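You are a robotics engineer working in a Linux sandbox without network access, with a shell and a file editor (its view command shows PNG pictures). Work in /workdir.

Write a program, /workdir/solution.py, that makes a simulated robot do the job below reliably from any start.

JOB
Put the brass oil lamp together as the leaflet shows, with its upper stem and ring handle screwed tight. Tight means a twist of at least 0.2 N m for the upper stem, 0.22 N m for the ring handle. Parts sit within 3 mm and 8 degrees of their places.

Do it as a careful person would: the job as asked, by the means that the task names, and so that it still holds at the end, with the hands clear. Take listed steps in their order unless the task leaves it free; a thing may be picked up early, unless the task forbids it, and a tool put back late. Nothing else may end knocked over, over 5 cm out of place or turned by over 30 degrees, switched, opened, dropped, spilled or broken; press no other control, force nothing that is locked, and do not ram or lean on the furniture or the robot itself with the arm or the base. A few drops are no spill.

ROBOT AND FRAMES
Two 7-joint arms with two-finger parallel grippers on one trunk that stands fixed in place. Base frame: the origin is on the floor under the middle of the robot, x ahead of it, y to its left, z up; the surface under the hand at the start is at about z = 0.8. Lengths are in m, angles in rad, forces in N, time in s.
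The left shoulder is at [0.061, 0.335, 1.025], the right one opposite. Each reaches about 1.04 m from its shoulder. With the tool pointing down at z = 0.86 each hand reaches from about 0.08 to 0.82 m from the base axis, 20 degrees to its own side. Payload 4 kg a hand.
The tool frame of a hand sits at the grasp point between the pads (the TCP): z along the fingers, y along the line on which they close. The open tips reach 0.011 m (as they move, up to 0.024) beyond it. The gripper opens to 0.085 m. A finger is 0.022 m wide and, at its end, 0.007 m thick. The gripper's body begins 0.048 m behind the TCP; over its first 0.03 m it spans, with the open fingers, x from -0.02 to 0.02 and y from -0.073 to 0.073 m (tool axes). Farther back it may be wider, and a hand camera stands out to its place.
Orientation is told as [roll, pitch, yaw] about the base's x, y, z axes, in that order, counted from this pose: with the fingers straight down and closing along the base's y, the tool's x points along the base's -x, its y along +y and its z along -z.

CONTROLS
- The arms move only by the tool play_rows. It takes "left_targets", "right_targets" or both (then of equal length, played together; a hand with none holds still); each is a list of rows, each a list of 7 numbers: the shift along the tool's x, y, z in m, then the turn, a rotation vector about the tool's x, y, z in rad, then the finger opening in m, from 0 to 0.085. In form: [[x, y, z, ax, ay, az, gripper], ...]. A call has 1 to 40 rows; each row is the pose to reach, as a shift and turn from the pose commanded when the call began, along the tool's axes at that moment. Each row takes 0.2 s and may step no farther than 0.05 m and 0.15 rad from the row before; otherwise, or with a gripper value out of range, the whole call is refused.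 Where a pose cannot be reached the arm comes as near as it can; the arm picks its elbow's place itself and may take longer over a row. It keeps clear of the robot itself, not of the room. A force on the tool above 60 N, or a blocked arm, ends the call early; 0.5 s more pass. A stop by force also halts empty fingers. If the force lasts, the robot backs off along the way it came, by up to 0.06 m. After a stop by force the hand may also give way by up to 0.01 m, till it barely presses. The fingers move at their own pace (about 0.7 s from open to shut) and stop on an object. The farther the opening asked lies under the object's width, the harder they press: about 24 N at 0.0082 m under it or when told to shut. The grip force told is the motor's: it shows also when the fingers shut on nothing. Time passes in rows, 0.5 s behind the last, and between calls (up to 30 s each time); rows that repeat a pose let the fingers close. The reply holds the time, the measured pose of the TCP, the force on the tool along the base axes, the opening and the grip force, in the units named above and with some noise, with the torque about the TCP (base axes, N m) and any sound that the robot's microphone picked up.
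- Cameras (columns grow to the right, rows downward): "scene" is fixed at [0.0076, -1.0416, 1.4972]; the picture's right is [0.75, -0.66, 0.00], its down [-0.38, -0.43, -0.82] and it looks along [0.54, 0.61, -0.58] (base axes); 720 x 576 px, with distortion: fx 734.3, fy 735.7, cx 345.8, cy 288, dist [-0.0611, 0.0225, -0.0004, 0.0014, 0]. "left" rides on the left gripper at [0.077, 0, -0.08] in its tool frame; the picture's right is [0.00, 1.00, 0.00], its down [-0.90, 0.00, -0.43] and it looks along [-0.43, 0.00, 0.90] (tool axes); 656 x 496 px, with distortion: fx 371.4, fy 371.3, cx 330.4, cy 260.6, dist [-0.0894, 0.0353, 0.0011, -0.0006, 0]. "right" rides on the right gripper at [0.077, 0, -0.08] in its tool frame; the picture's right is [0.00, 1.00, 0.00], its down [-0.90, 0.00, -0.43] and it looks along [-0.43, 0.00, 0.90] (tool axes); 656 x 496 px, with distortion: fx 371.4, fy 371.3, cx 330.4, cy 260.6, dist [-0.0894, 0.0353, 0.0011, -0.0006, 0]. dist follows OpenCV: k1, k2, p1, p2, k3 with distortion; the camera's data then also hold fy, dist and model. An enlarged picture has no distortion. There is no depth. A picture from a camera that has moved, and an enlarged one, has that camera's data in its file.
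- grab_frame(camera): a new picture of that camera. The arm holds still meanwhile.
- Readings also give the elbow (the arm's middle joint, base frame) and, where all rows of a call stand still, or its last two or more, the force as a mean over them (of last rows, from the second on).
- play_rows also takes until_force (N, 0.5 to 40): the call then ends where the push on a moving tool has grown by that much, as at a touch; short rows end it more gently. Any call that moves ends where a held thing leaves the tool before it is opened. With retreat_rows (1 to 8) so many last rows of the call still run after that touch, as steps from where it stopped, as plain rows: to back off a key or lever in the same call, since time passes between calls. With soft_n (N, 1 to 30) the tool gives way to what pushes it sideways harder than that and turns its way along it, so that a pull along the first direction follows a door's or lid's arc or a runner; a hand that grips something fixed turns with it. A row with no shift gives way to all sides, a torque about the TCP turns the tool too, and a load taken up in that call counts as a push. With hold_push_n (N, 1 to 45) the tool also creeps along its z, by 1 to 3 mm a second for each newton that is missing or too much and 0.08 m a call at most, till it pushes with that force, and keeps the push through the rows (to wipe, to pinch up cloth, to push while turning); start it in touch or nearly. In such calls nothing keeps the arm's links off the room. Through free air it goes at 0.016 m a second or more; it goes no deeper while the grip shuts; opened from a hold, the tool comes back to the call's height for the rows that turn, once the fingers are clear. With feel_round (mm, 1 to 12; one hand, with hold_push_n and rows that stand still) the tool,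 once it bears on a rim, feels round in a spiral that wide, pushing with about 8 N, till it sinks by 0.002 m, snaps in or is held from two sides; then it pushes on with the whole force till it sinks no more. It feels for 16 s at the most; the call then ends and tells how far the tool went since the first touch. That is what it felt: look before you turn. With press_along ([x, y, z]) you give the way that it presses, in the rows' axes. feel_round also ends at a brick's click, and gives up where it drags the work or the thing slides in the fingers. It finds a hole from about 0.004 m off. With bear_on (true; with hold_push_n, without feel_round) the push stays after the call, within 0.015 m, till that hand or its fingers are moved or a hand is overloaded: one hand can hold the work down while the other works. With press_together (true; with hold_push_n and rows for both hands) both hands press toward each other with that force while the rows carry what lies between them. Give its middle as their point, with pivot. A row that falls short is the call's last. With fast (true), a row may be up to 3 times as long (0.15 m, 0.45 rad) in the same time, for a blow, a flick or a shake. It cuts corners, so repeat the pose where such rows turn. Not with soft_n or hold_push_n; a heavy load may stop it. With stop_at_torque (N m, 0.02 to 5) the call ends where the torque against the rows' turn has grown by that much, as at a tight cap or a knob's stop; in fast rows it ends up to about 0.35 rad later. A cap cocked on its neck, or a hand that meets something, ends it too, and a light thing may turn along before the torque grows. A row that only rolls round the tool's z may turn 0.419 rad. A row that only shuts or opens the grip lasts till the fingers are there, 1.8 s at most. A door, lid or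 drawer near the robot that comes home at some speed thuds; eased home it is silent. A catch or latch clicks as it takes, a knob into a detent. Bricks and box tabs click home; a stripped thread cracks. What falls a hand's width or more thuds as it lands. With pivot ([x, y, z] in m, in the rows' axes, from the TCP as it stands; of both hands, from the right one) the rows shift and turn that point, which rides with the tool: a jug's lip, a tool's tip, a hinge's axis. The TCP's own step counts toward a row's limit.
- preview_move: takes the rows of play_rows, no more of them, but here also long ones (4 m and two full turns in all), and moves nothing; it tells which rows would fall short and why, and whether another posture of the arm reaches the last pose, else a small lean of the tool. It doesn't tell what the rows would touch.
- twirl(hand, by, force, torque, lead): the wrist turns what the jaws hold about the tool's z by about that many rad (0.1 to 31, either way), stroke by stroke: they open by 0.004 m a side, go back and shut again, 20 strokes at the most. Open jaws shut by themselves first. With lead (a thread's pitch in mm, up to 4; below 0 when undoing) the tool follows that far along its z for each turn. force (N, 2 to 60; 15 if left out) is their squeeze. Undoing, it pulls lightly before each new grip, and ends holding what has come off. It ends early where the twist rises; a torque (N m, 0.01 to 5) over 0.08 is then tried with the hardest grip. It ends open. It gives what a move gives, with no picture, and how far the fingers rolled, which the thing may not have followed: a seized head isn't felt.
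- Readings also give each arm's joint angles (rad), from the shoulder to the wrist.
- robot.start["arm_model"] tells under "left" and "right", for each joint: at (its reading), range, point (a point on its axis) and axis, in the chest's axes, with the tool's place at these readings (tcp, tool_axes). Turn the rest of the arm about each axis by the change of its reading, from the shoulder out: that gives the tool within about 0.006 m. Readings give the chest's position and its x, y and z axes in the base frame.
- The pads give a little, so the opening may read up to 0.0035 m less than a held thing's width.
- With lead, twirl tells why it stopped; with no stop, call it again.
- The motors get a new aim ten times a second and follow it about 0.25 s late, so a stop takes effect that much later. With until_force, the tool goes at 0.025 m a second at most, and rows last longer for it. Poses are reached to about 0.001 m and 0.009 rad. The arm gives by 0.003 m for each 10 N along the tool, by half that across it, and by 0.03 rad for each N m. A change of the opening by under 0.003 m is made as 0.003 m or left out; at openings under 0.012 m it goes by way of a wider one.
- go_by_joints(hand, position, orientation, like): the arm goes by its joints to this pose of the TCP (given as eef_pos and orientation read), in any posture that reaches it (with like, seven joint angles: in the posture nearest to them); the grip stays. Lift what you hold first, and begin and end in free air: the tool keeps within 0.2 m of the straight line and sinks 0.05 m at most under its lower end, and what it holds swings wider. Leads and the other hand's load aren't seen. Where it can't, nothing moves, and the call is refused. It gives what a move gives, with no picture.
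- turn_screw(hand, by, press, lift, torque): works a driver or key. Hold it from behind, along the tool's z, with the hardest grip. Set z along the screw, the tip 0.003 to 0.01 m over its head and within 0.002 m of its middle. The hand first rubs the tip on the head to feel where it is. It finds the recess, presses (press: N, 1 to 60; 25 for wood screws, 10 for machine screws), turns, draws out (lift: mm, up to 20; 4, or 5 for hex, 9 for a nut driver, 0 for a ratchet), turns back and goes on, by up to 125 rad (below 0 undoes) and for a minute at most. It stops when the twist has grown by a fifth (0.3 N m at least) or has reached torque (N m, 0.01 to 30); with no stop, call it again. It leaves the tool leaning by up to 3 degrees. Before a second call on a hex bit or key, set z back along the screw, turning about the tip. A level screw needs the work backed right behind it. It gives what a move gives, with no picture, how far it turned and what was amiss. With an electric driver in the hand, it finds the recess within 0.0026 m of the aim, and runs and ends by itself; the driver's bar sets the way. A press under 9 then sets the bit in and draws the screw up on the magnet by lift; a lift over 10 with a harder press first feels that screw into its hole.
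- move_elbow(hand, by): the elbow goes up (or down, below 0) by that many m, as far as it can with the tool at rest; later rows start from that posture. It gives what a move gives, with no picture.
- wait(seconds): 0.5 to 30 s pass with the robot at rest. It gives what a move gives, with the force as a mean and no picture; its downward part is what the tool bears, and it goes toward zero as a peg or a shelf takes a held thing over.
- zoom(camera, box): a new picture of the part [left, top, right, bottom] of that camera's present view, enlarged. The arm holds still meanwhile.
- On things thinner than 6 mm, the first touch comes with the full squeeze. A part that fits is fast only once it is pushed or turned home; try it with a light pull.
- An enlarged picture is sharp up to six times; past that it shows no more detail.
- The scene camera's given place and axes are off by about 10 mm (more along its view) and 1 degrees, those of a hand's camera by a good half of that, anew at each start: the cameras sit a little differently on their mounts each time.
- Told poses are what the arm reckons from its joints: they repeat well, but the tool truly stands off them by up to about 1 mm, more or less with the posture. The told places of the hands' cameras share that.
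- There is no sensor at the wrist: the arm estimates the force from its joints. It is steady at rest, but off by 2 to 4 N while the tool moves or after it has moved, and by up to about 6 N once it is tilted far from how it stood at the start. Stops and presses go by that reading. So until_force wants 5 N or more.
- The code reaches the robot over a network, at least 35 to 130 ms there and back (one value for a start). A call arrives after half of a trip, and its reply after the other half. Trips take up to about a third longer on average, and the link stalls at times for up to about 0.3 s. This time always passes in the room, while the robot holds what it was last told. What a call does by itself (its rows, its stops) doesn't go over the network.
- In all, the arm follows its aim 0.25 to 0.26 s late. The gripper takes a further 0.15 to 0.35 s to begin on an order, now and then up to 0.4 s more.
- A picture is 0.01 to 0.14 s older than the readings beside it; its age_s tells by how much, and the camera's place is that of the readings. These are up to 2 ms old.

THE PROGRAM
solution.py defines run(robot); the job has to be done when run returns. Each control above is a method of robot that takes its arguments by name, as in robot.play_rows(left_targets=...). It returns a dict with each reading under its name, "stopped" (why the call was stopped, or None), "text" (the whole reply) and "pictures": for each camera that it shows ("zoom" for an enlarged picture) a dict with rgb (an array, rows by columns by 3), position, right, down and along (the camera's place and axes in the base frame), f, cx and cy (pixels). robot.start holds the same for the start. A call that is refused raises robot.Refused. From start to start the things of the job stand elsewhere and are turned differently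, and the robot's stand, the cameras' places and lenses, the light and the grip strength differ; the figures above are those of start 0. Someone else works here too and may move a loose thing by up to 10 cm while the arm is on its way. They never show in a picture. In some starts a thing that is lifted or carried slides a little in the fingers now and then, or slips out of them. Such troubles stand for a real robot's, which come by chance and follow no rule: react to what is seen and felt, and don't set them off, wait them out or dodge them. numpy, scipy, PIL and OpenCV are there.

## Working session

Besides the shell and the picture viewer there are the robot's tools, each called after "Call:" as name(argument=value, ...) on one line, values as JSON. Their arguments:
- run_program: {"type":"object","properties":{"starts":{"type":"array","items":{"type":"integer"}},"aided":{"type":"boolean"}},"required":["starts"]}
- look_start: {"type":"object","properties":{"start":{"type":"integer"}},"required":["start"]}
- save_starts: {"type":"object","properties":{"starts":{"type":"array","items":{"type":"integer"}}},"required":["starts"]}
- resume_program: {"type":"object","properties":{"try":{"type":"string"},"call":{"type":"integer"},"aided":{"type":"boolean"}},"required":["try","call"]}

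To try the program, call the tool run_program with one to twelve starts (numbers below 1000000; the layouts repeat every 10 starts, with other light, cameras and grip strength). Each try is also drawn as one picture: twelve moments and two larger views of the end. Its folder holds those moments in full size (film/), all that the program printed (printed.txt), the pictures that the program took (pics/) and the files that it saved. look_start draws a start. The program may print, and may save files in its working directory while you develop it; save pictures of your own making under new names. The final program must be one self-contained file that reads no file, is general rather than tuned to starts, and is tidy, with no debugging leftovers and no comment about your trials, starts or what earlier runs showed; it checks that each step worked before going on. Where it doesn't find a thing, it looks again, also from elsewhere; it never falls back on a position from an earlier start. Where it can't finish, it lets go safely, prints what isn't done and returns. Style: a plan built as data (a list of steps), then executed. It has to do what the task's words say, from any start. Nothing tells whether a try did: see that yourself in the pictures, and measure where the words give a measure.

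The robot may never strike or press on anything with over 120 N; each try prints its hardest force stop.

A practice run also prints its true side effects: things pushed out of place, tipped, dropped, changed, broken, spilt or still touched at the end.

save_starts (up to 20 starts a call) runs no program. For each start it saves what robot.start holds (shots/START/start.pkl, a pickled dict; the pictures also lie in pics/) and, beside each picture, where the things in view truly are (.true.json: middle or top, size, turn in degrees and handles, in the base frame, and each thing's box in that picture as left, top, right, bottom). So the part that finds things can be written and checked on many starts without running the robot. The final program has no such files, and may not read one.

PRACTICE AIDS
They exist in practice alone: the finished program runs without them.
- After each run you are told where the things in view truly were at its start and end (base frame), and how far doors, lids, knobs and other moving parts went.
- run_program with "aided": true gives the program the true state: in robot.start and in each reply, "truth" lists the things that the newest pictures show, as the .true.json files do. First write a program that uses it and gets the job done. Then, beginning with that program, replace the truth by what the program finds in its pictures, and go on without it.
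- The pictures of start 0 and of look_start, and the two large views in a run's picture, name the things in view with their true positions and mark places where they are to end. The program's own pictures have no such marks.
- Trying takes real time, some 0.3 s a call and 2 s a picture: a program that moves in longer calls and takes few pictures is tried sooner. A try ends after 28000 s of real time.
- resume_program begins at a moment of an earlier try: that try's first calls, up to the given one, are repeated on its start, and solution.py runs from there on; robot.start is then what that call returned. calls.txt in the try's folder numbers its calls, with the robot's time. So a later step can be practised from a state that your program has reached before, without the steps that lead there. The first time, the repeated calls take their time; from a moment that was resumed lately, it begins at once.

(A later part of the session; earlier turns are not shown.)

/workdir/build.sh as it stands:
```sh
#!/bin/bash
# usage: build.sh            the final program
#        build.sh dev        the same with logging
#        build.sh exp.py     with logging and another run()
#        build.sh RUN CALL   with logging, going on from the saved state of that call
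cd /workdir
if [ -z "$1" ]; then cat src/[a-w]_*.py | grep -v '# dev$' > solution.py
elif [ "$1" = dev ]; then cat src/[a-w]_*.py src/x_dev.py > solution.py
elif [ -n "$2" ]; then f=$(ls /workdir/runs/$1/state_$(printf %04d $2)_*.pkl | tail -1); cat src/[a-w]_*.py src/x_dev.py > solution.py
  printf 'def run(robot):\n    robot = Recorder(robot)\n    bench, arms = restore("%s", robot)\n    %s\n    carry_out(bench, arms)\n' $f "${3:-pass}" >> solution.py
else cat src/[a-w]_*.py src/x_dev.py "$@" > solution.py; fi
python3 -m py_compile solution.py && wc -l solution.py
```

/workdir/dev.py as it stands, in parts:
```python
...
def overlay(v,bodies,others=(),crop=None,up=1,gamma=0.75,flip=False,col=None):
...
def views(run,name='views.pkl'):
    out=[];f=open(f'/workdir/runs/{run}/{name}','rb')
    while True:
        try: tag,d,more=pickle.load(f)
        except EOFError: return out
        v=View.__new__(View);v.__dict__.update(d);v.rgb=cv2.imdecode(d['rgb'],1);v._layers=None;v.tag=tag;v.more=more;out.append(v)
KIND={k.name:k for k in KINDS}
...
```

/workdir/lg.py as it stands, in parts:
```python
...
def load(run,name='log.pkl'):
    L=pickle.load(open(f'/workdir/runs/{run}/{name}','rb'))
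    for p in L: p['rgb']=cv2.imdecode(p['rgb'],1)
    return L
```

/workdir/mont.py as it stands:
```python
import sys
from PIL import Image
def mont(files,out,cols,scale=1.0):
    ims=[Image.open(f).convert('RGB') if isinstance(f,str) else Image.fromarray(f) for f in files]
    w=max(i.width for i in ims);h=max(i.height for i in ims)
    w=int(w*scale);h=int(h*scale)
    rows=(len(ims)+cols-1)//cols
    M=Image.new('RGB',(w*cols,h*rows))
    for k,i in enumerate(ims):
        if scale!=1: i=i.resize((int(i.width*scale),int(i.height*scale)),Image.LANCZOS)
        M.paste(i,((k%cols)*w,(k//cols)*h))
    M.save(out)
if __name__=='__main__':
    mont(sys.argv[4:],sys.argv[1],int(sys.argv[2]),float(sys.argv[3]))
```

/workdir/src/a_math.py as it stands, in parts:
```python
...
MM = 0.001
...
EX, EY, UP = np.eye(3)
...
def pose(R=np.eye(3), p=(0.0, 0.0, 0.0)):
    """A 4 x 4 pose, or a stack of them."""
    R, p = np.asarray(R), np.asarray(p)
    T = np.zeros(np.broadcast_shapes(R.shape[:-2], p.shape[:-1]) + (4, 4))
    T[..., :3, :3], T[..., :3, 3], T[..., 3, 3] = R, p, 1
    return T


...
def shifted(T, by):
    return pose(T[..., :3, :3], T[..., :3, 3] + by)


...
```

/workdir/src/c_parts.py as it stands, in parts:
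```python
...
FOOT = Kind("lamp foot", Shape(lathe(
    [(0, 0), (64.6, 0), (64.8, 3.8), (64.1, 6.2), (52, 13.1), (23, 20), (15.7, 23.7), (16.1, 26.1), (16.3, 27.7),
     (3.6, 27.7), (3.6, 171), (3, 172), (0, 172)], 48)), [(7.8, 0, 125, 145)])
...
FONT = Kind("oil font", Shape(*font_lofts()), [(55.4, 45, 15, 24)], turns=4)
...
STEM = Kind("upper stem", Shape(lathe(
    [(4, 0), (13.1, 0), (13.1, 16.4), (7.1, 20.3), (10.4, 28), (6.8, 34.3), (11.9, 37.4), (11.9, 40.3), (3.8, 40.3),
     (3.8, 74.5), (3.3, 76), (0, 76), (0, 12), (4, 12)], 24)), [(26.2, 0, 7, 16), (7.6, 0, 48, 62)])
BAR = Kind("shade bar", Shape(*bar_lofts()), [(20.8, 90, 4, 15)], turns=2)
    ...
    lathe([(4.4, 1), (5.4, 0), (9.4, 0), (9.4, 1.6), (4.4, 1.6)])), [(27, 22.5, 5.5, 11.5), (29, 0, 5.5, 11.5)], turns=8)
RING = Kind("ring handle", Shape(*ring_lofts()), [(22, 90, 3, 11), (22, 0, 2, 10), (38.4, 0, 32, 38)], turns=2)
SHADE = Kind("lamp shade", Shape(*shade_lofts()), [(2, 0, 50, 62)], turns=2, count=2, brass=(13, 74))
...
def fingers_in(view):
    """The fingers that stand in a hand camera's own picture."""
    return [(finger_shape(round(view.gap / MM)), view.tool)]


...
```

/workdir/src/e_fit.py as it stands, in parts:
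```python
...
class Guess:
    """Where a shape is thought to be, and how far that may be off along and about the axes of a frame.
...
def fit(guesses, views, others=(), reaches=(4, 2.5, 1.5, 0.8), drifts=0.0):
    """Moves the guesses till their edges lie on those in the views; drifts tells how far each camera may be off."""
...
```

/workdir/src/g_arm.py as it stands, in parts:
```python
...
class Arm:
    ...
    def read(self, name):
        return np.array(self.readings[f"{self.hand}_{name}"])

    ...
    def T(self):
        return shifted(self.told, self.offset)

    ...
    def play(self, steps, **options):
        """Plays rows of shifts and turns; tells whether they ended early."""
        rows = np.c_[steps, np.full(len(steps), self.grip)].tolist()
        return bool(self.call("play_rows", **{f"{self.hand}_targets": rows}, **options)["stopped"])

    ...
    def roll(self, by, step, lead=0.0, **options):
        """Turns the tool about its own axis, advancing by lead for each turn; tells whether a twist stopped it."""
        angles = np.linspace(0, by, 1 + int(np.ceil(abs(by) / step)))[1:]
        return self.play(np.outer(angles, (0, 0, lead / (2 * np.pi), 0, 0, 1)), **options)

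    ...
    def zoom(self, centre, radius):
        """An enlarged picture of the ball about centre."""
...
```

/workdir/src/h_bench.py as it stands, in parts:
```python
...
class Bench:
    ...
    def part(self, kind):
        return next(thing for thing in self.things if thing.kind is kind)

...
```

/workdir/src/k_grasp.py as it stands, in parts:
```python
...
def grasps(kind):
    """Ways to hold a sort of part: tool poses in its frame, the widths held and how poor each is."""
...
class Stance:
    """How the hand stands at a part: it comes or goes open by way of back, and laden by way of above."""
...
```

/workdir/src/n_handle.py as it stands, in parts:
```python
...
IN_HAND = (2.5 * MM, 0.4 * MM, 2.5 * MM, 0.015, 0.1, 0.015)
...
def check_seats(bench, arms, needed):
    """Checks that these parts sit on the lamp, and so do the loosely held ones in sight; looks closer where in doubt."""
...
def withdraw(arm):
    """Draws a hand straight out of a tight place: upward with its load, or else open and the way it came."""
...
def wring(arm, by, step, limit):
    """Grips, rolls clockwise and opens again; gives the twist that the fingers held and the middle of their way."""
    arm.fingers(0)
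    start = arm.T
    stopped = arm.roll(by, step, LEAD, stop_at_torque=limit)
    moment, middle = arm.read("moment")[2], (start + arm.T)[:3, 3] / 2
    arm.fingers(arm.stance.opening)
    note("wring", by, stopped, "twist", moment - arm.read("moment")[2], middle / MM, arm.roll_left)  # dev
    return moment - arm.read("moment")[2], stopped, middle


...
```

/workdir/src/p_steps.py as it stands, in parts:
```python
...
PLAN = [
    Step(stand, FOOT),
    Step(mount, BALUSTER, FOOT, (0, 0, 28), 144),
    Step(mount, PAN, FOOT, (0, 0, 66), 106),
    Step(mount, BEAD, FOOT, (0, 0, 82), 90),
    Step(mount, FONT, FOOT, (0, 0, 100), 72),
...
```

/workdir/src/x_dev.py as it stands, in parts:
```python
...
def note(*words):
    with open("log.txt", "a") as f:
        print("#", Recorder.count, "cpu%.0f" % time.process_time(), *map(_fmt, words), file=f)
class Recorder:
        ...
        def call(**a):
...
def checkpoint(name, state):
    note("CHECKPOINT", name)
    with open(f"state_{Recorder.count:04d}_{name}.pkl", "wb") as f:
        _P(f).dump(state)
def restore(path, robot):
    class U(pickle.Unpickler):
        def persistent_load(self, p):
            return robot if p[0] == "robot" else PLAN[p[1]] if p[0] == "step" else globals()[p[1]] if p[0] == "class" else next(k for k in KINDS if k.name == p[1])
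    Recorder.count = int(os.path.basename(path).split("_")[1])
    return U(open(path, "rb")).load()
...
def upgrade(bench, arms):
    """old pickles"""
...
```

View /workdir/runs/024_start34/film.png

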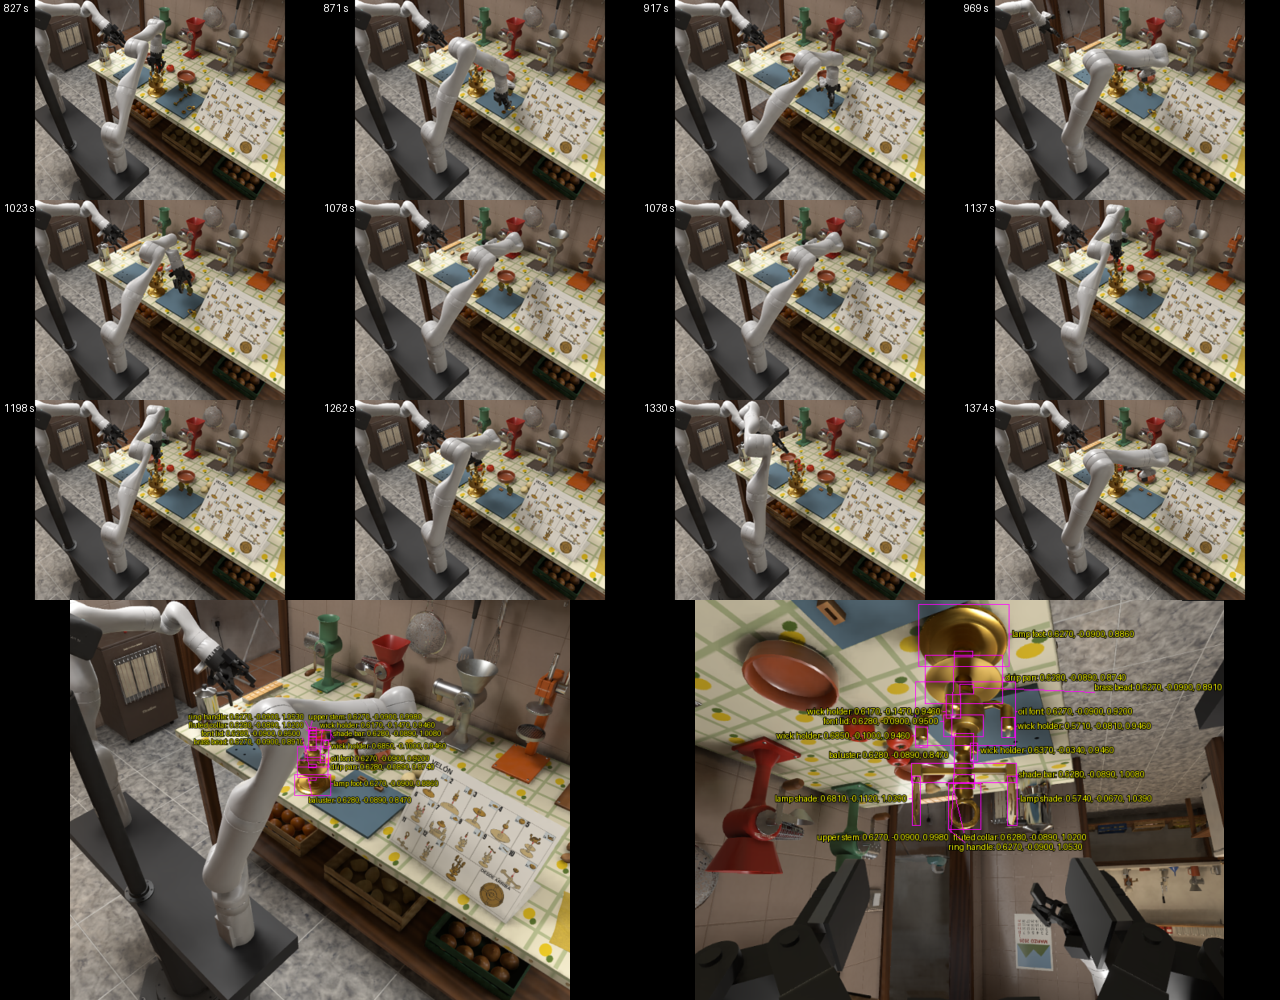

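```bash
cd /workdir; awk '$1>=652 && $1<=685' runs/024_start34/log.txt | cut -c1-250; echo; grep -n "twirl" -A2 runs/018_start34/log.txt | cut -c1-420 | tail -20
```

```text
652 t1162 play_rows r n1 [ 0.  0.  0.  0.  0.  0. 54.]  -> [ 626.5  -89.6 1078.5] F [ 0.6 -1.   0.8] M [ 0.3   0.07 -0.09] gap 54.0/0 
653 t1165 play_rows r n8 [  -0.     -0.     -0.     -0.     -0.   -180.01   54.  ]  -> [ 627.3  -89.8 1078.1] F [-0.4 -1.2  0.9] M [ 0.21 -0.13 -0.02] gap 54.0/0 
654 t1166 play_rows r n1 [ 0.55  0.34  0.    0.    0.    0.   54.  ]  -> [ 626.6  -89.9 1079.3] F [ 0.1  0.4 -0.5] M [-0.01 -0.06 -0.04] gap 54.0/0 
655 t1168 play_rows r n1 [0. 0. 0. 0. 0. 0. 0.]  -> [ 626.1  -89.5 1078.2] F [ 0.1 -0.6 -0.1] M [ 0.06 -0.02  0.01] gap 6.5/23 
656 t1172 play_rows r n16 [  0.     0.     0.8    0.     0.   180.01   0.  ] {'stop_at_torque': 0.25} -> [ 627.2  -89.4 1077.2] F [3.  0.6 0.4] M [-0.02 -0.01  0.17] gap 6.8/22 
657 t1173 play_rows r n1 [ 0.  0.  0.  0.  0.  0. 54.]  -> [ 626.2  -89.9 1077.9] F [ 0.7 -0.1 -0.5] M [0.14 0.04 0.18] gap 54.7/0 
658 t1177 play_rows r n8 [  -0.     -0.     -0.     -0.     -0.   -180.01   54.  ]  -> [ 626.4  -90.2 1077.7] F [2.  1.  1.3] M [0.01 0.12 0.02] gap 54.4/0 
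659 t1177 play_rows r n1 [-0.24  0.75  0.    0.    0.    0.   54.  ]  -> [ 626.4  -88.2 1077.5] F [-0.7 -0.1  1.4] M [ 0.21 -0.37  0.04] gap 54.4/0 
660 t1179 play_rows r n1 [0. 0. 0. 0. 0. 0. 0.]  -> [ 626.2  -89.4 1077.3] F [-1.3 -2.1  0. ] M [ 0.15 -0.25  0.02] gap 6.5/23 
661 t1183 play_rows r n16 [  0.     0.     0.8    0.     0.   180.01   0.  ] {'stop_at_torque': 0.25} -> [ 627.4  -89.6 1076.4] F [ 1.4 -0.7  0.4] M [ 0.   -0.01  0.15] gap 6.8/23 stopped in row 16 (right hand): the torque grew by the amount asked; t
662 t1184 play_rows r n1 [ 0.  0.  0.  0.  0.  0. 54.]  -> [ 627.8  -89.6 1076.4] F [-0.3  0.1  1.3] M [ 0.1  -0.11  0.14] gap 54.0/0 
663 t1186 play_rows r n1 [0. 0. 0. 0. 0. 0. 0.]  -> [ 627.7  -89.6 1076.3] F [-0.5  0.   1.2] M [ 0.12 -0.11  0.14] gap 6.5/23 
664 t1187 play_rows r n2 [0.   0.   0.02 0.   0.   4.01 0.  ] {'stop_at_torque': 0.418} -> [ 627.7  -89.7 1076.3] F [ 0.8 -0.5  0.6] M [ 0.14 -0.03  0.31] gap 6.8/23 
665 t1188 play_rows r n1 [ 0.  0.  0.  0.  0.  0. 54.]  -> [ 627.7  -89.6 1076.4] F [0.4 1.1 0.2] M [-0.05 -0.04  0.12] gap 54.7/0 
666 t1190 play_rows r n1 [0. 0. 0. 0. 0. 0. 0.]  -> [ 627.7  -89.7 1076.3] F [0.1 1.3 0.4] M [-0.11 -0.09  0.21] gap 6.8/23 
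667 t1191 play_rows r n2 [0.   0.   0.02 0.   0.   4.01 0.  ] {'stop_at_torque': 0.418} -> [ 627.7  -89.7 1076.3] F [ 1.5 -0.2  0.6] M [0.15 0.11 0.28] gap 6.8/23 
668 t1192 play_rows r n1 [ 0.  0.  0.  0.  0.  0. 54.]  -> [ 627.7  -89.8 1076.4] F [ 0.8 -1.  -0.2] M [0.28 0.04 0.07] gap 54.4/0 
669 t1194 play_rows r n1 [0. 0. 0. 0. 0. 0. 0.]  -> [ 627.7  -89.7 1076.3] F [ 0.5 -0.3  0.6] M [ 0.21 -0.04  0.18] gap 6.8/23 
670 t1194 play_rows r n2 [0.   0.   0.02 0.   0.   4.01 0.  ] {'stop_at_torque': 0.418} -> [ 627.7  -89.8 1076.3] F [1.  0.2 1.7] M [0.06 0.05 0.3 ] gap 6.8/22 
671 t1196 play_rows r n1 [ 0.  0.  0.  0.  0.  0. 54.]  -> [ 627.7  -89.7 1076.3] F [1.2 0.6 1.2] M [0.05 0.1  0.07] gap 54.0/0 
672 t1197 play_rows r n1 [0. 0. 0. 0. 0. 0. 0.]  -> [ 627.7  -89.8 1076.3] F [1.2 0.4 1.1] M [0.05 0.1  0.18] gap 6.8/23 
673 t1198 play_rows r n2 [0.   0.   0.02 0.   0.   4.01 0.  ] {'stop_at_torque': 0.418} -> [ 627.6  -89.8 1076.3] F [ 0.  -0.1  0.5] M [ 0.08 -0.07  0.29] gap 6.8/23 
674 t1200 play_rows r n1 [ 0.  0.  0.  0.  0.  0. 54.]  -> [ 627.6  -89.7 1076.3] F [0.5 0.3 0. ] M [0.07 0.03 0.05] gap 54.7/0 
675 t1201 play_rows r n1 [0. 0. 0. 0. 0. 0. 0.]  -> [ 627.5  -89.8 1076.3] F [ 0.6 -0.8  0.5] M [0.16 0.08 0.17] gap 6.8/23 
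676 t1202 play_rows r n2 [0.   0.   0.02 0.   0.   4.01 0.  ] {'stop_at_torque': 0.418} -> [ 627.5  -89.8 1076.2] F [ 0.1 -1.7  0.5] M [ 0.33 -0.08  0.3 ] gap 6.8/23 
677 t1204 play_rows r n1 [ 0.  0.  0.  0.  0.  0. 54.]  -> [ 627.6  -89.9 1076.2] F [-0.3 -0.2 -0.5] M [ 0.15 -0.19  0.03] gap 54.0/0 
678 t1205 play_rows r n1 [0. 0. 0. 0. 0. 0. 0.]  -> [ 627.6  -89.9 1076.2] F [-0.4 -0.2 -0.4] M [ 0.16 -0.26  0.19] gap 6.8/22 
679 t1206 play_rows r n2 [0.   0.   0.02 0.   0.   4.01 0.  ] {'stop_at_torque': 0.418} -> [ 627.6  -89.9 1076.2] F [-0.6 -0.1  0.4] M [ 0.18 -0.2   0.35] gap 7.2/23 
680 t1208 play_rows r n1 [ 0.  0.  0.  0.  0.  0. 54.]  -> [ 627.5  -89.9 1076.3] F [ 0.5  0.6 -0.4] M [ 0.08 -0.03  0.09] gap 54.4/0 
681 t1209 play_rows r n1 [0. 0. 0. 0. 0. 0. 0.]  -> [ 627.   -89.6 1076.9] F [-1.6 -2.2  0.7] M [ 0.22 -0.2   0.17] gap 6.8/23 
682 t1210 play_rows r n2 [0.   0.   0.02 0.   0.   4.01 0.  ] {'stop_at_torque': 0.418} -> [ 627.   -89.6 1076.9] F [ 0.6  0.1 -0.1] M [ 0.09 -0.08  0.34] gap 7.2/23 
683 t1211 play_rows r n1 [ 0.  0.  0.  0.  0.  0. 54.]  -> [ 627.   -89.6 1076.9] F [0.3 1.  0.5] M [ 0.04 -0.11  0.  ] gap 54.0/0 
684 t1213 play_rows r n4 [-39.63  21.32   0.12   0.     0.     0.    54.  ]  -> [ 581.9  -90.1 1076.1] F [ 0.8  0.7 -0.4] M [ 0.04 -0.01  0.01] gap 54.0/0 
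685 zoom l {'box': [162, 85, 490, 333]}

17-    TEXT fingers rolled: 6.283 | strokes: 4
18:# 458 cpu4 twirl 0.05 [ 0.36  1.57 -0.8 ]
19-459 zoom l {'box': [262, 133, 393, 232]}
20:460 t750 twirl r {'by': 6.28, 'force': 15, 'torque': 0.3, 'lead': 1.25} -> [627.  -89.6 997.8] F [-0.1  1.8 -0.1] M [-0.11 -0.09  0.02] gap 38.9/0 
21-    TEXT fingers rolled: 6.283 | strokes: 4
22:# 460 cpu4 twirl 0.08 [ 0.56  1.57 -1.4 ]
23-461 zoom l {'box': [262, 133, 393, 232]}
24:462 t773 twirl r {'by': 6.28, 'force': 15, 'torque': 0.3, 'lead': 1.25} -> [627.  -89.6 996.5] F [-0.7  0.   1.2] M [ 0.13 -0.19  0.02] gap 38.9/0 
25-    TEXT fingers rolled: 6.283 | strokes: 3
26:# 462 cpu4 twirl -2.83 [ 0.56  1.57 -2.7 ]
27-463 zoom l {'box': [262, 133, 393, 232]}
28:464 t805 twirl r {'by': 6.28, 'force': 15, 'torque': 0.3, 'lead': 1.25} -> [627.4 -89.2 996.1] F [-0.6 -0.3 -1.2] M [ 0.19 -0.22  0.06] gap 38.9/0 
29-    TEXT fingers rolled: 6.283 | strokes: 3
30:# 464 cpu4 twirl -2.81 [ 0.96  1.97 -3.1 ]
31-465 zoom l {'box': [262, 133, 393, 232]}
32:466 t827 twirl r {'by': 6.28, 'force': 15, 'torque': 0.3, 'lead': 1.25} -> [627.1 -89.4 996.1] F [ 0.3 -1.   0.7] M [ 0.17 -0.09 -0.02] gap 39.2/0 the twist at the wrist rose to the torque asked for
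33-    TEXT fingers rolled: 0.035 | strokes: 2 | stopped: the twist at the wrist rose to the torque asked for
34:# 466 cpu4 twirl -0.18 [ 0.66  1.77 -3.1 ]
35-467 zoom l {'box': [262, 133, 393, 232]}
36:# 467 cpu4 CHECKPOINT twirled
```

```bash
cd /workdir; cut -c1-210 runs/021_start34/log.txt | tail -60; cat runs/021_start34/printed.txt | tail
```

```text
497 t756 play_rows r n1 [ 0.  0.  0.  0.  0.  0. 40.]  -> [626.9 -89.7 994.3] F [-1.   0.6  0.8] M [ 0.09 -0.36  0.01] gap 39.6/0 
# 497 cpu1 rolled 2.97 None axis [627.42 -89.32 994.21]
498 zoom l {'box': [250, 114, 406, 232]}
499 t759 play_rows r n8 [   0.      0.     -0.      0.      0.   -179.92   40.  ]  -> [626.9 -90.1 994. ] F [-0.4  0.9  1.1] M [-0.1  -0.23  0.09] gap 39.6/0 
500 t760 play_rows r n1 [ 0.37  0.27  0.    0.    0.    0.   40.  ]  -> [626.8 -89.9 994. ] F [-0.5  0.8  1.2] M [-0.08 -0.25  0.09] gap 39.6/0 
501 t761 play_rows r n1 [0. 0. 0. 0. 0. 0. 0.]  -> [627.1 -89.7 994.2] F [0.3 0.8 1.3] M [ 0.05 -0.39  0.07] gap 25.6/23 
502 t766 play_rows r n16 [  0.     0.     0.     0.     0.   179.92   0.  ] {'stop_at_torque': 0.25} -> [626.7 -89.6 993.5] F [-2.3 -0.5 -1.4] M [ 0.22 -0.53 -0.06] gap 25.6/23 
503 t767 wait r {'seconds': 0.5} -> [626.8 -89.6 993.5] F [-2.6 -0.5 -2.2] M [ 0.22 -0.52 -0.06] gap 25.6/23 
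504 t769 play_rows r n1 [ 0.  0.  0.  0.  0.  0. 40.]  -> [626.7 -89.6 994.4] F [0.6 0.6 0.3] M [ 0.08 -0.09  0.03] gap 39.6/0 
# 504 cpu1 rolled 2.97 None axis [627.37 -89.32 994.26]
505 zoom l {'box': [250, 114, 406, 232]}
506 t772 play_rows r n8 [   0.      0.     -0.      0.      0.   -179.92   40.  ]  -> [626.9 -89.6 994.5] F [-0.2 -1.   1.2] M [ 0.27 -0.13 -0.03] gap 39.6/0 
507 t773 play_rows r n1 [-0.04 -0.03 -0.    0.    0.    0.   40.  ]  -> [626.9 -89.2 994.6] F [-0.1 -1.   1.2] M [ 0.27 -0.11 -0.03] gap 39.6/0 
508 t775 play_rows r n1 [0. 0. 0. 0. 0. 0. 0.]  -> [627.  -89.2 994.7] F [ 0.5 -0.6  1.6] M [ 0.27 -0.1  -0.04] gap 25.6/23 
509 t780 play_rows r n16 [  0.     0.     0.     0.     0.   179.92   0.  ] {'stop_at_torque': 0.25} -> [626.9 -89.9 993.8] F [-0.2 -0.1  0.3] M [ 0.08 -0.09  0.12] gap 25.6/23 
510 t781 wait r {'seconds': 0.5} -> [626.9 -89.9 993.8] F [-0.3 -0.1  0.4] M [ 0.1  -0.11  0.03] gap 25.6/23 
511 t782 play_rows r n1 [ 0.  0.  0.  0.  0.  0. 40.]  -> [626.9 -89.9 993.8] F [-0.2  0.2  0.3] M [ 0.1  -0.1  -0.02] gap 40.0/0 
# 511 cpu2 rolled 2.97 None axis [627.42 -89.22 994.21]
512 zoom l {'box': [250, 114, 406, 232]}
513 t786 play_rows r n8 [   0.      0.     -0.      0.      0.   -179.92   40.  ]  -> [627.1 -89.8 994.4] F [-0.6 -0.7  0.5] M [ 0.13 -0.22 -0.1 ] gap 39.6/0 
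514 t787 play_rows r n1 [ 0.29 -0.    0.    0.    0.    0.   40.  ]  -> [626.9 -89.6 994.6] F [-0.5 -0.6  0.1] M [ 0.12 -0.22 -0.1 ] gap 39.6/0 
515 t788 play_rows r n1 [0. 0. 0. 0. 0. 0. 0.]  -> [627.  -89.5 994.8] F [ 0.2 -0.4  0.6] M [ 0.16 -0.17 -0.12] gap 25.6/22 
516 t789 play_rows r n16 [  0.     0.     0.     0.     0.   179.92   0.  ] {'stop_at_torque': 0.25} -> [626.9 -89.3 994.7] F [-0.1  0.5  1. ] M [ 0.09 -0.15 -0.16] gap 25.9/23 stopped in row 2 (right hand): th
517 t790 wait r {'seconds': 0.5} -> [626.9 -89.3 994.7] F [-0.5  0.2  1.2] M [ 0.08 -0.18 -0.05] gap 25.9/24 
518 t791 play_rows r n1 [ 0.  0.  0.  0.  0.  0. 40.]  -> [626.9 -89.3 994.7] F [-0.1  0.3  0.6] M [ 0.07 -0.14 -0.01] gap 40.0/0 
# 518 cpu2 rolled 0.19 stopped in row 2 (right hand): the torque grew by the amount asked; the commanded pose is now the measured one axis [627.42 -89.07 994.71]
519 zoom l {'box': [250, 114, 406, 232]}
# 519 cpu2 CHECKPOINT snug
520 t792 play_rows r n1 [0. 0. 0. 0. 0. 0. 0.]  -> [626.9 -89.3 994.8] F [-0.3  0.3  0.6] M [ 0.05 -0.19  0.01] gap 25.9/22 
521 t793 play_rows r n1 [0.   0.   0.   0.   0.   1.72 0.  ]  -> [626.8 -89.3 994.9] F [ 1.2 -0.2  0.6] M [0.18 0.03 0.18] gap 25.6/23 
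# 521 cpu2 q7 61.60
522 t794 play_rows r n1 [0.   0.   0.   0.   0.   1.72 0.  ]  -> [626.9 -89.4 994.8] F [2.2 0.3 1.1] M [0.06 0.22 0.18] gap 25.6/23 
# 522 cpu2 q7 59.99
523 t794 play_rows r n1 [0.   0.   0.   0.   0.   1.72 0.  ]  -> [626.8 -89.3 994.8] F [-0.1 -0.4 -0.6] M [ 0.16 -0.15  0.21] gap 25.6/23 
# 523 cpu2 q7 58.62
524 t795 play_rows r n1 [0.   0.   0.   0.   0.   1.72 0.  ]  -> [626.8 -89.2 994.8] F [-0.6 -0.1  0. ] M [ 0.18 -0.26  0.19] gap 25.6/22 
# 524 cpu2 q7 56.78
525 t796 play_rows r n1 [0.   0.   0.   0.   0.   1.72 0.  ]  -> [626.8 -89.1 994.8] F [ 1.1 -0.9  0.7] M [ 0.33 -0.05  0.22] gap 25.6/23 
# 525 cpu2 q7 55.18
526 t797 wait r {'seconds': 0.5} -> [626.8 -89.1 994.8] F [ 0.8 -0.6  0.6] M [ 0.33 -0.13  0.11] gap 25.6/23 
527 t798 play_rows r n1 [ 0.  0.  0.  0.  0.  0. 40.]  -> [627.2 -89.7 994.8] F [0.  0.1 0.5] M [ 0.12 -0.12  0.  ] gap 40.3/0 
528 zoom l {'box': [224, 94, 432, 252]}
529 t800 play_rows r n1 [0. 0. 0. 0. 0. 0. 0.]  -> [627.  -89.7 995. ] F [-0.9 -1.7  0.9] M [ 0.35 -0.03  0.02] gap 25.6/23 
530 t800 play_rows r n1 [0.   0.   0.   0.   0.   3.44 0.  ]  -> [626.9 -89.6 995. ] F [ 1.  -0.5 -0.6] M [ 0.2  -0.02  0.32] gap 25.9/23 
# 530 cpu2 q7 51.91
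531 t801 play_rows r n1 [0.   0.   0.   0.   0.   3.44 0.  ]  -> [627.  -89.7 995. ] F [1.3 0.6 0. ] M [0.01 0.   0.24] gap 26.5/23 
# 531 cpu2 q7 48.82
532 t802 play_rows r n1 [0.   0.   0.   0.   0.   3.44 0.  ]  -> [627.  -89.8 995. ] F [0.  0.2 0.8] M [ 0.09 -0.15  0.2 ] gap 26.5/23 
# 532 cpu2 q7 45.50
533 t803 play_rows r n1 [0.   0.   0.   0.   0.   3.44 0.  ]  -> [626.9 -89.6 995. ] F [-0.3  0.3 -0.4] M [ 0.1  -0.15  0.19] gap 26.8/23 
# 533 cpu2 q7 42.40
534 t803 play_rows r n1 [0.   0.   0.   0.   0.   3.44 0.  ]  -> [626.8 -89.5 995. ] F [ 0.7 -0.6  0.9] M [ 0.26 -0.02  0.24] gap 26.8/22 
# 534 cpu2 q7 39.08
535 t804 wait r {'seconds': 0.5} -> [626.8 -89.5 995. ] F [ 0.6 -0.5  0.8] M [ 0.3  -0.06  0.14] gap 26.8/23 
536 t806 play_rows r n1 [ 0.  0.  0.  0.  0.  0. 40.]  -> [626.9 -89.5 995. ] F [-0.1 -0.3  0.8] M [ 0.23 -0.08  0.01] gap 40.3/0 
537 zoom l {'box': [224, 94, 432, 252]}
538 t807 play_rows r n1 [0. 0. 0. 0. 0. 0. 0.]  -> [626.9 -89.5 995. ] F [-0.1 -0.4  0.8] M [ 0.23 -0.08  0.01] gap 26.8/23 
539 t813 play_rows r n20 [ 0.    0.    0.    0.    0.   34.38  0.  ] {'stop_at_torque': 0.35} -> [626.9 -89.4 995. ] F [0.  0.1 0.5] M [ 0.11 -0.25  0.15] gap 25.9/23 
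540 t814 play_rows r n1 [ 0.  0.  0.  0.  0.  0. 40.]  -> [626.9 -89.4 995. ] F [-0.3  0.4  0.4] M [ 0.07 -0.27 -0.08] gap 40.3/0 
541 zoom l {'box': [224, 94, 432, 252]}
```

```bash
cd /workdir; ls runs/018_start34/*.pkl runs/021_start34/*.pkl; tail -45 runs/021_start34/solution.py | head -30; python3 - <<'EOF'
import json
print(json.load(open('/workdir/shots/4/pics/000_right.true.json'))['things'][0])
EOF
```

```text
runs/018_start34/state_0457_around.pkl
runs/018_start34/state_0467_twirled.pkl
runs/018_start34/views.pkl
runs/021_start34/state_0519_snug.pkl
runs/021_start34/views.pkl
def checkpoint(name, state):
    note("CHECKPOINT", name)
    with open(f"state_{Recorder.count:04d}_{name}.pkl", "wb") as f:
        _P(f).dump(state)
def restore(path, robot):
    class U(pickle.Unpickler):
        def persistent_load(self, p):
            return robot if p[0] == "robot" else globals()[p[1]] if p[0] == "class" else next(k for k in KINDS if k.name == p[1])
    Recorder.count = int(os.path.basename(path).split("_")[1])
    return U(open(path, "rb")).load()
def run(robot):
    robot = Recorder(robot)
    bench, arms = restore("/workdir/runs/018_start34/state_0457_around.pkl", robot)
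    stem = next(t for t in bench.things if t.kind is STEM)
    arm = arms["right"]
    axis = arm.T[:3, 3].copy()
    def roll(by, step=0.14, lead=0.0, **o):
        n = int(np.ceil(abs(by) / step))
        rows = [[0, 0, lead * by * k / n / 6.283, 0, 0, by * k / n, arm.grip] for k in range(1, n + 1)]
        return arm.call("play_rows", right_targets=rows, **o)["stopped"]
    roll(arm.q[6] - 1.57)
    for k in range(9):
        arm.fingers(0)
        q, p = arm.q[6], arm.T[:3, 3]
        s = roll(3.14, 0.2, 0.002 if k < 5 else 0, stop_at_torque=0.25)
        arm.call("wait", seconds=0.5)
        arm.fingers(0.04)
        note("rolled", q - arm.q[6], s, "axis", (p + arm.T[:3, 3]) / 2 / MM)
        keep(arm.other.zoom(stem.middle - 0.035 * UP, 0.06), "watch")
        if s: break
{'name': 'lamp foot', 'centre': [0.699, -0.064, 0.886], 'size': [0.13, 0.13, 0.172], 'yaw': -92.0, 'tilt': 0, 'foot_top_z': [0.8, 0.972], 'box': [476, 324, 557, 400]}
```

```bash
cd /workdir; cat >> src/x_dev.py <<'EOF'
def spy(arm):
    """aided runs: the true turns of the lamp's parts"""
    if "truth" in arm.readings or getattr(spy, "on", False):
        arm.other.zoom(arm.T[:3, 3] - 0.05 * UP, 0.12)
        note("TRUE", *["%s %.0f z%.0f" % (t["name"].split()[-1], t["yaw"], t["centre"][2] * 1000) for t in arm.readings["truth"] if t["name"].split()[-1] in ("foot", "font", "stem", "bar", "handle", "lid")])
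EOF
python3 - <<'EOF'
def sub(p,a,b):
    s=open(p).read(); assert s.count(a)==1,(p,a,s.count(a)); open(p,'w').write(s.replace(a,b))
sub('/workdir/src/n_handle.py',"""    return moment - arm.read("moment")[2], stopped, middle
""","""    twist = moment - arm.read("moment")[2]
    spy(arm)  # dev
    return twist, stopped, middle
""")
EOF
cat > tmp/e10.py <<'EOF'
def run(robot):
    robot = Recorder(robot)
    bench, arms = upgrade(*restore("/workdir/runs/021_start34/state_0519_snug.pkl", robot))
    spy.on = True
    stem, arm = bench.part(STEM), arms["right"]
    arm.stance = Stance(0, arm.T, stem.T, 0.04, shifted(arm.T, 0.07 * UP), arm.T, arm.q, arm.q)
    spy(arm)
    for _ in range(7):
        wring(arm, 0.07, 0.035, 0.6)
    note("slow slip")
    for _ in range(2):
        wring(arm, 0.6, 0.03, 0.6)
    note("quick slip")
    wring(arm, 0.6, 0.3, 0.9)
    arm.roll(-2.2, 0.4)
    note("twirl")
    arm.call("twirl", hand="right", by=1.0, force=60, torque=0.45, lead=1.25) if False else robot.twirl(hand="right", by=1.0, force=60, torque=0.45, lead=1.25)
    arm.grip = 0.041
    arm.play(np.zeros((1, 6)))
    spy(arm)
    stem.T = pose(p=bench.part(FOOT).T[:3, 3] + 0.160 * UP)
    withdraw(arm)
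    bench.done[PLAN[11]] = stem
    check_seats(bench, arms, [stem, bench.part(FONT)])
    checkpoint("stem", (bench, arms))
    for step in PLAN[12:16]:
        bench.done[step] = step.action(bench, arms, step)
        checkpoint("s%d" % PLAN.index(step), (bench, arms))
EOF
python3 - <<'EOF'
import sys; sys.path.insert(0,'/workdir')
from dev import *
b,a=upgrade(*restore("/workdir/runs/021_start34/state_0519_snug.pkl", None))
print([PLAN.index(s) for s in b.done], a['right'].roll_left, a['right'].load, a['right'].grip)
g=grasps(RING);print([(round(w*1000),int((g[1]==w).sum())) for w in np.unique(g[1])])
EOF
awk '$1>=524 && $1<=530' runs/024_start34/log.txt | cut -c1-200;  O=1 python3 -m tmp.v 024_start34 close,sight,watch 521 750 5 0.55
```

```text
[0, 1, 2, 3, 4, 5, 6, 7, 8, 9, 10, 11] 4.15233 None 0.04
[(22, 404), (38, 279)]
524 t908 play_rows r n1 [-0.46 -0.69 -0.51  0.24 -0.04 -0.2  56.4 ]  -> [ 631.5 -381.6  887. ] F [-0.9  0.1  0. ] M [ 0.12 -0.26  0.06] gap 57.2/0 
525 zoom r {'box': [219, 204, 447, 377]}
526 t909 play_rows r n1 [-0.29  1.72  0.44 -0.26 -0.09  0.77 56.4 ]  -> [ 632.8 -380.3  886.3] F [-1.1  0.1  1. ] M [ 0.1  -0.31  0.05] gap 57.2/0 
527 t911 play_rows r n9 [-0.31 -0.31 44.75  0.24  0.02 -0.09 56.4 ] {'until_force': 12} -> [ 633.4 -381.1  842.1] F [ 1.1 -0.5  1.2] M [ 0.14 -0.04  0.07] gap 56.9/0 
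528 t913 play_rows r n1 [0. 0. 0. 0. 0. 0. 0.]  -> [ 634.3 -380.8  844.6] F [0.9 1.2 3.2] M [-0.03 -0.28  0.1 ] gap 13.1/23 
529 t915 play_rows r n1 [ 0.   0.   0.   0.   0.   0.  56.4]  -> [ 634.4 -380.7  843.7] F [ 0.   0.3 -0.8] M [ 0.12 -0.25  0.08] gap 56.9/0 
530 t916 play_rows r n4 [ -0.1   -0.22 -45.     0.     0.     0.    56.4 ]  -> [ 632.9 -381.   887.3] F [-1.   0.6  0.3] M [-0.06 -0.2  -0.15] gap 56.9/0 
```

View /workdir/tmp/o.png

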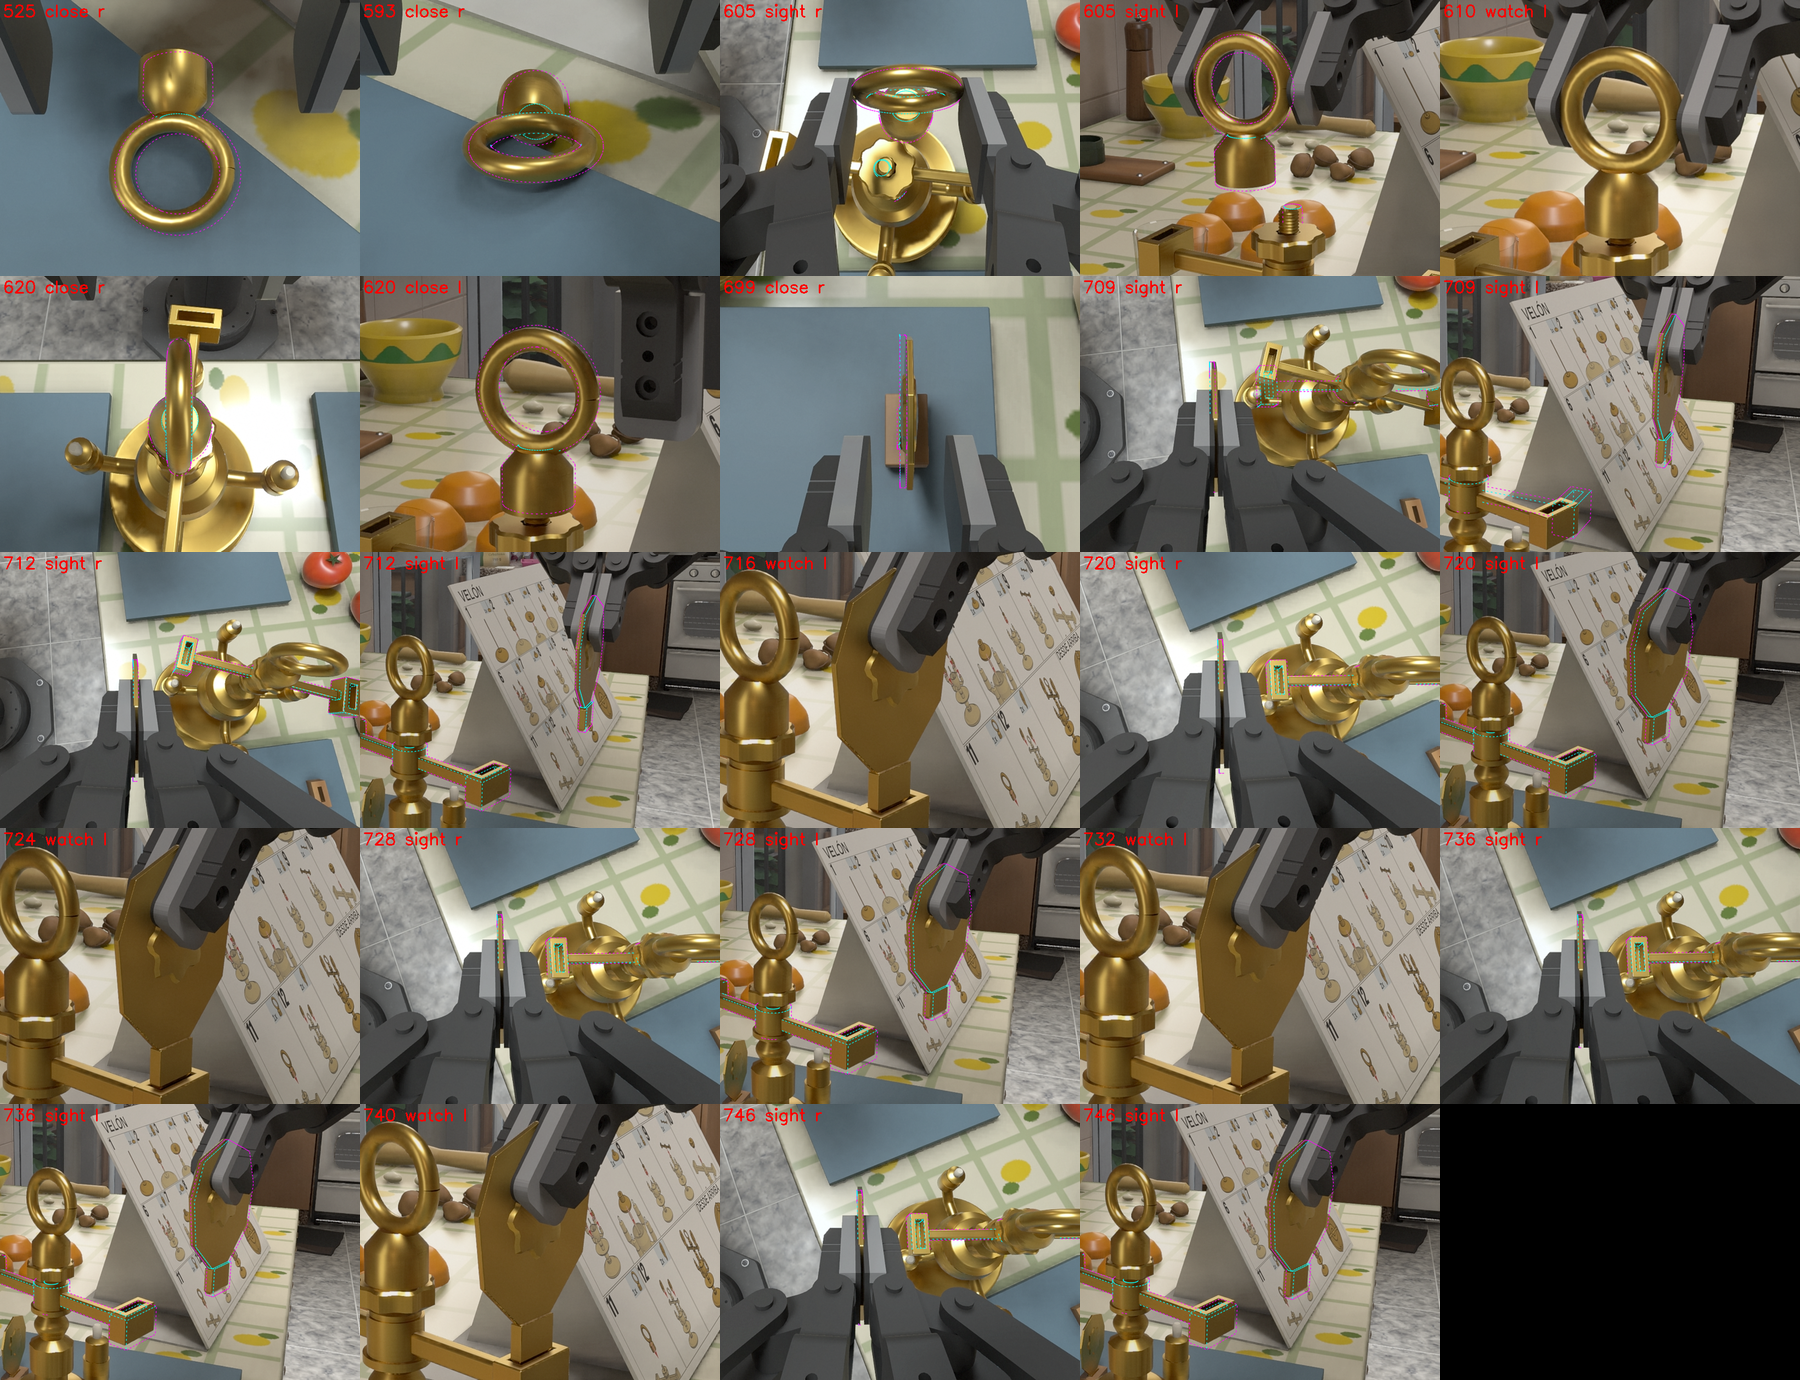

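```bash
cd /workdir; python3 - <<'EOF'
def sub(p,a,b):
    s=open(p).read(); assert s.count(a)==1,(p,a,s.count(a)); open(p,'w').write(s.replace(a,b))
sub('/workdir/src/c_parts.py',"[(22, 90, 3, 11), (22, 0, 2, 10), (38.4, 0, 32, 38)]","[(22, 90, 3, 11), (22, 0, 2, 10), (6.4, 90, 46, 53)]")
sub('/workdir/tmp/e10.py',"""arm.call("twirl", hand="right", by=1.0, force=60, torque=0.45, lead=1.25) if False else robot.twirl(""","robot.twirl(")
EOF
./build.sh tmp/e10.py
cat > tmp/t32.py <<'EOF'
from dev import *
V=views('024_start34')
ims=[]
sg=[v for v in V if v.tag=='sight' and v.more['call']==736]
m=sg[0].more
for v in sg:
    h=Guess(SHADE.shape,m['T'],IN_HAND,m['tool']);l=Guess(BAR.shape,m['H'],(2.5*MM,2.5*MM,1*MM,1e-4,1e-4,.1))
    fit([h,l],sg,[(KIND[n].shape,T) for n,T in m['others']]+fingers_in(sg[0]),(4,2.5,1.5,.8,.5),(0,1.5*MM))
    ims.append(overlay(v,[(SHADE.shape,h.T),(BAR.shape,l.T)],fingers_in(sg[0]),crop=10,up=2,flip=v.T[2,1]>0))
for v in V:
    if v.tag=='watch' and v.more['call'] in (732,740,751,784):
        ims.append(cv2.resize(np.ascontiguousarray(v.rgb[::-1,::-1] if v.T[2,1]>0 else v.rgb)[250:,250:],None,fx=2,fy=2,interpolation=cv2.INTER_CUBIC))
mont(ims,'tmp/o.png',2,.85)
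EOF
python3 -m tmp.t32
```

```text
2433 solution.py
```

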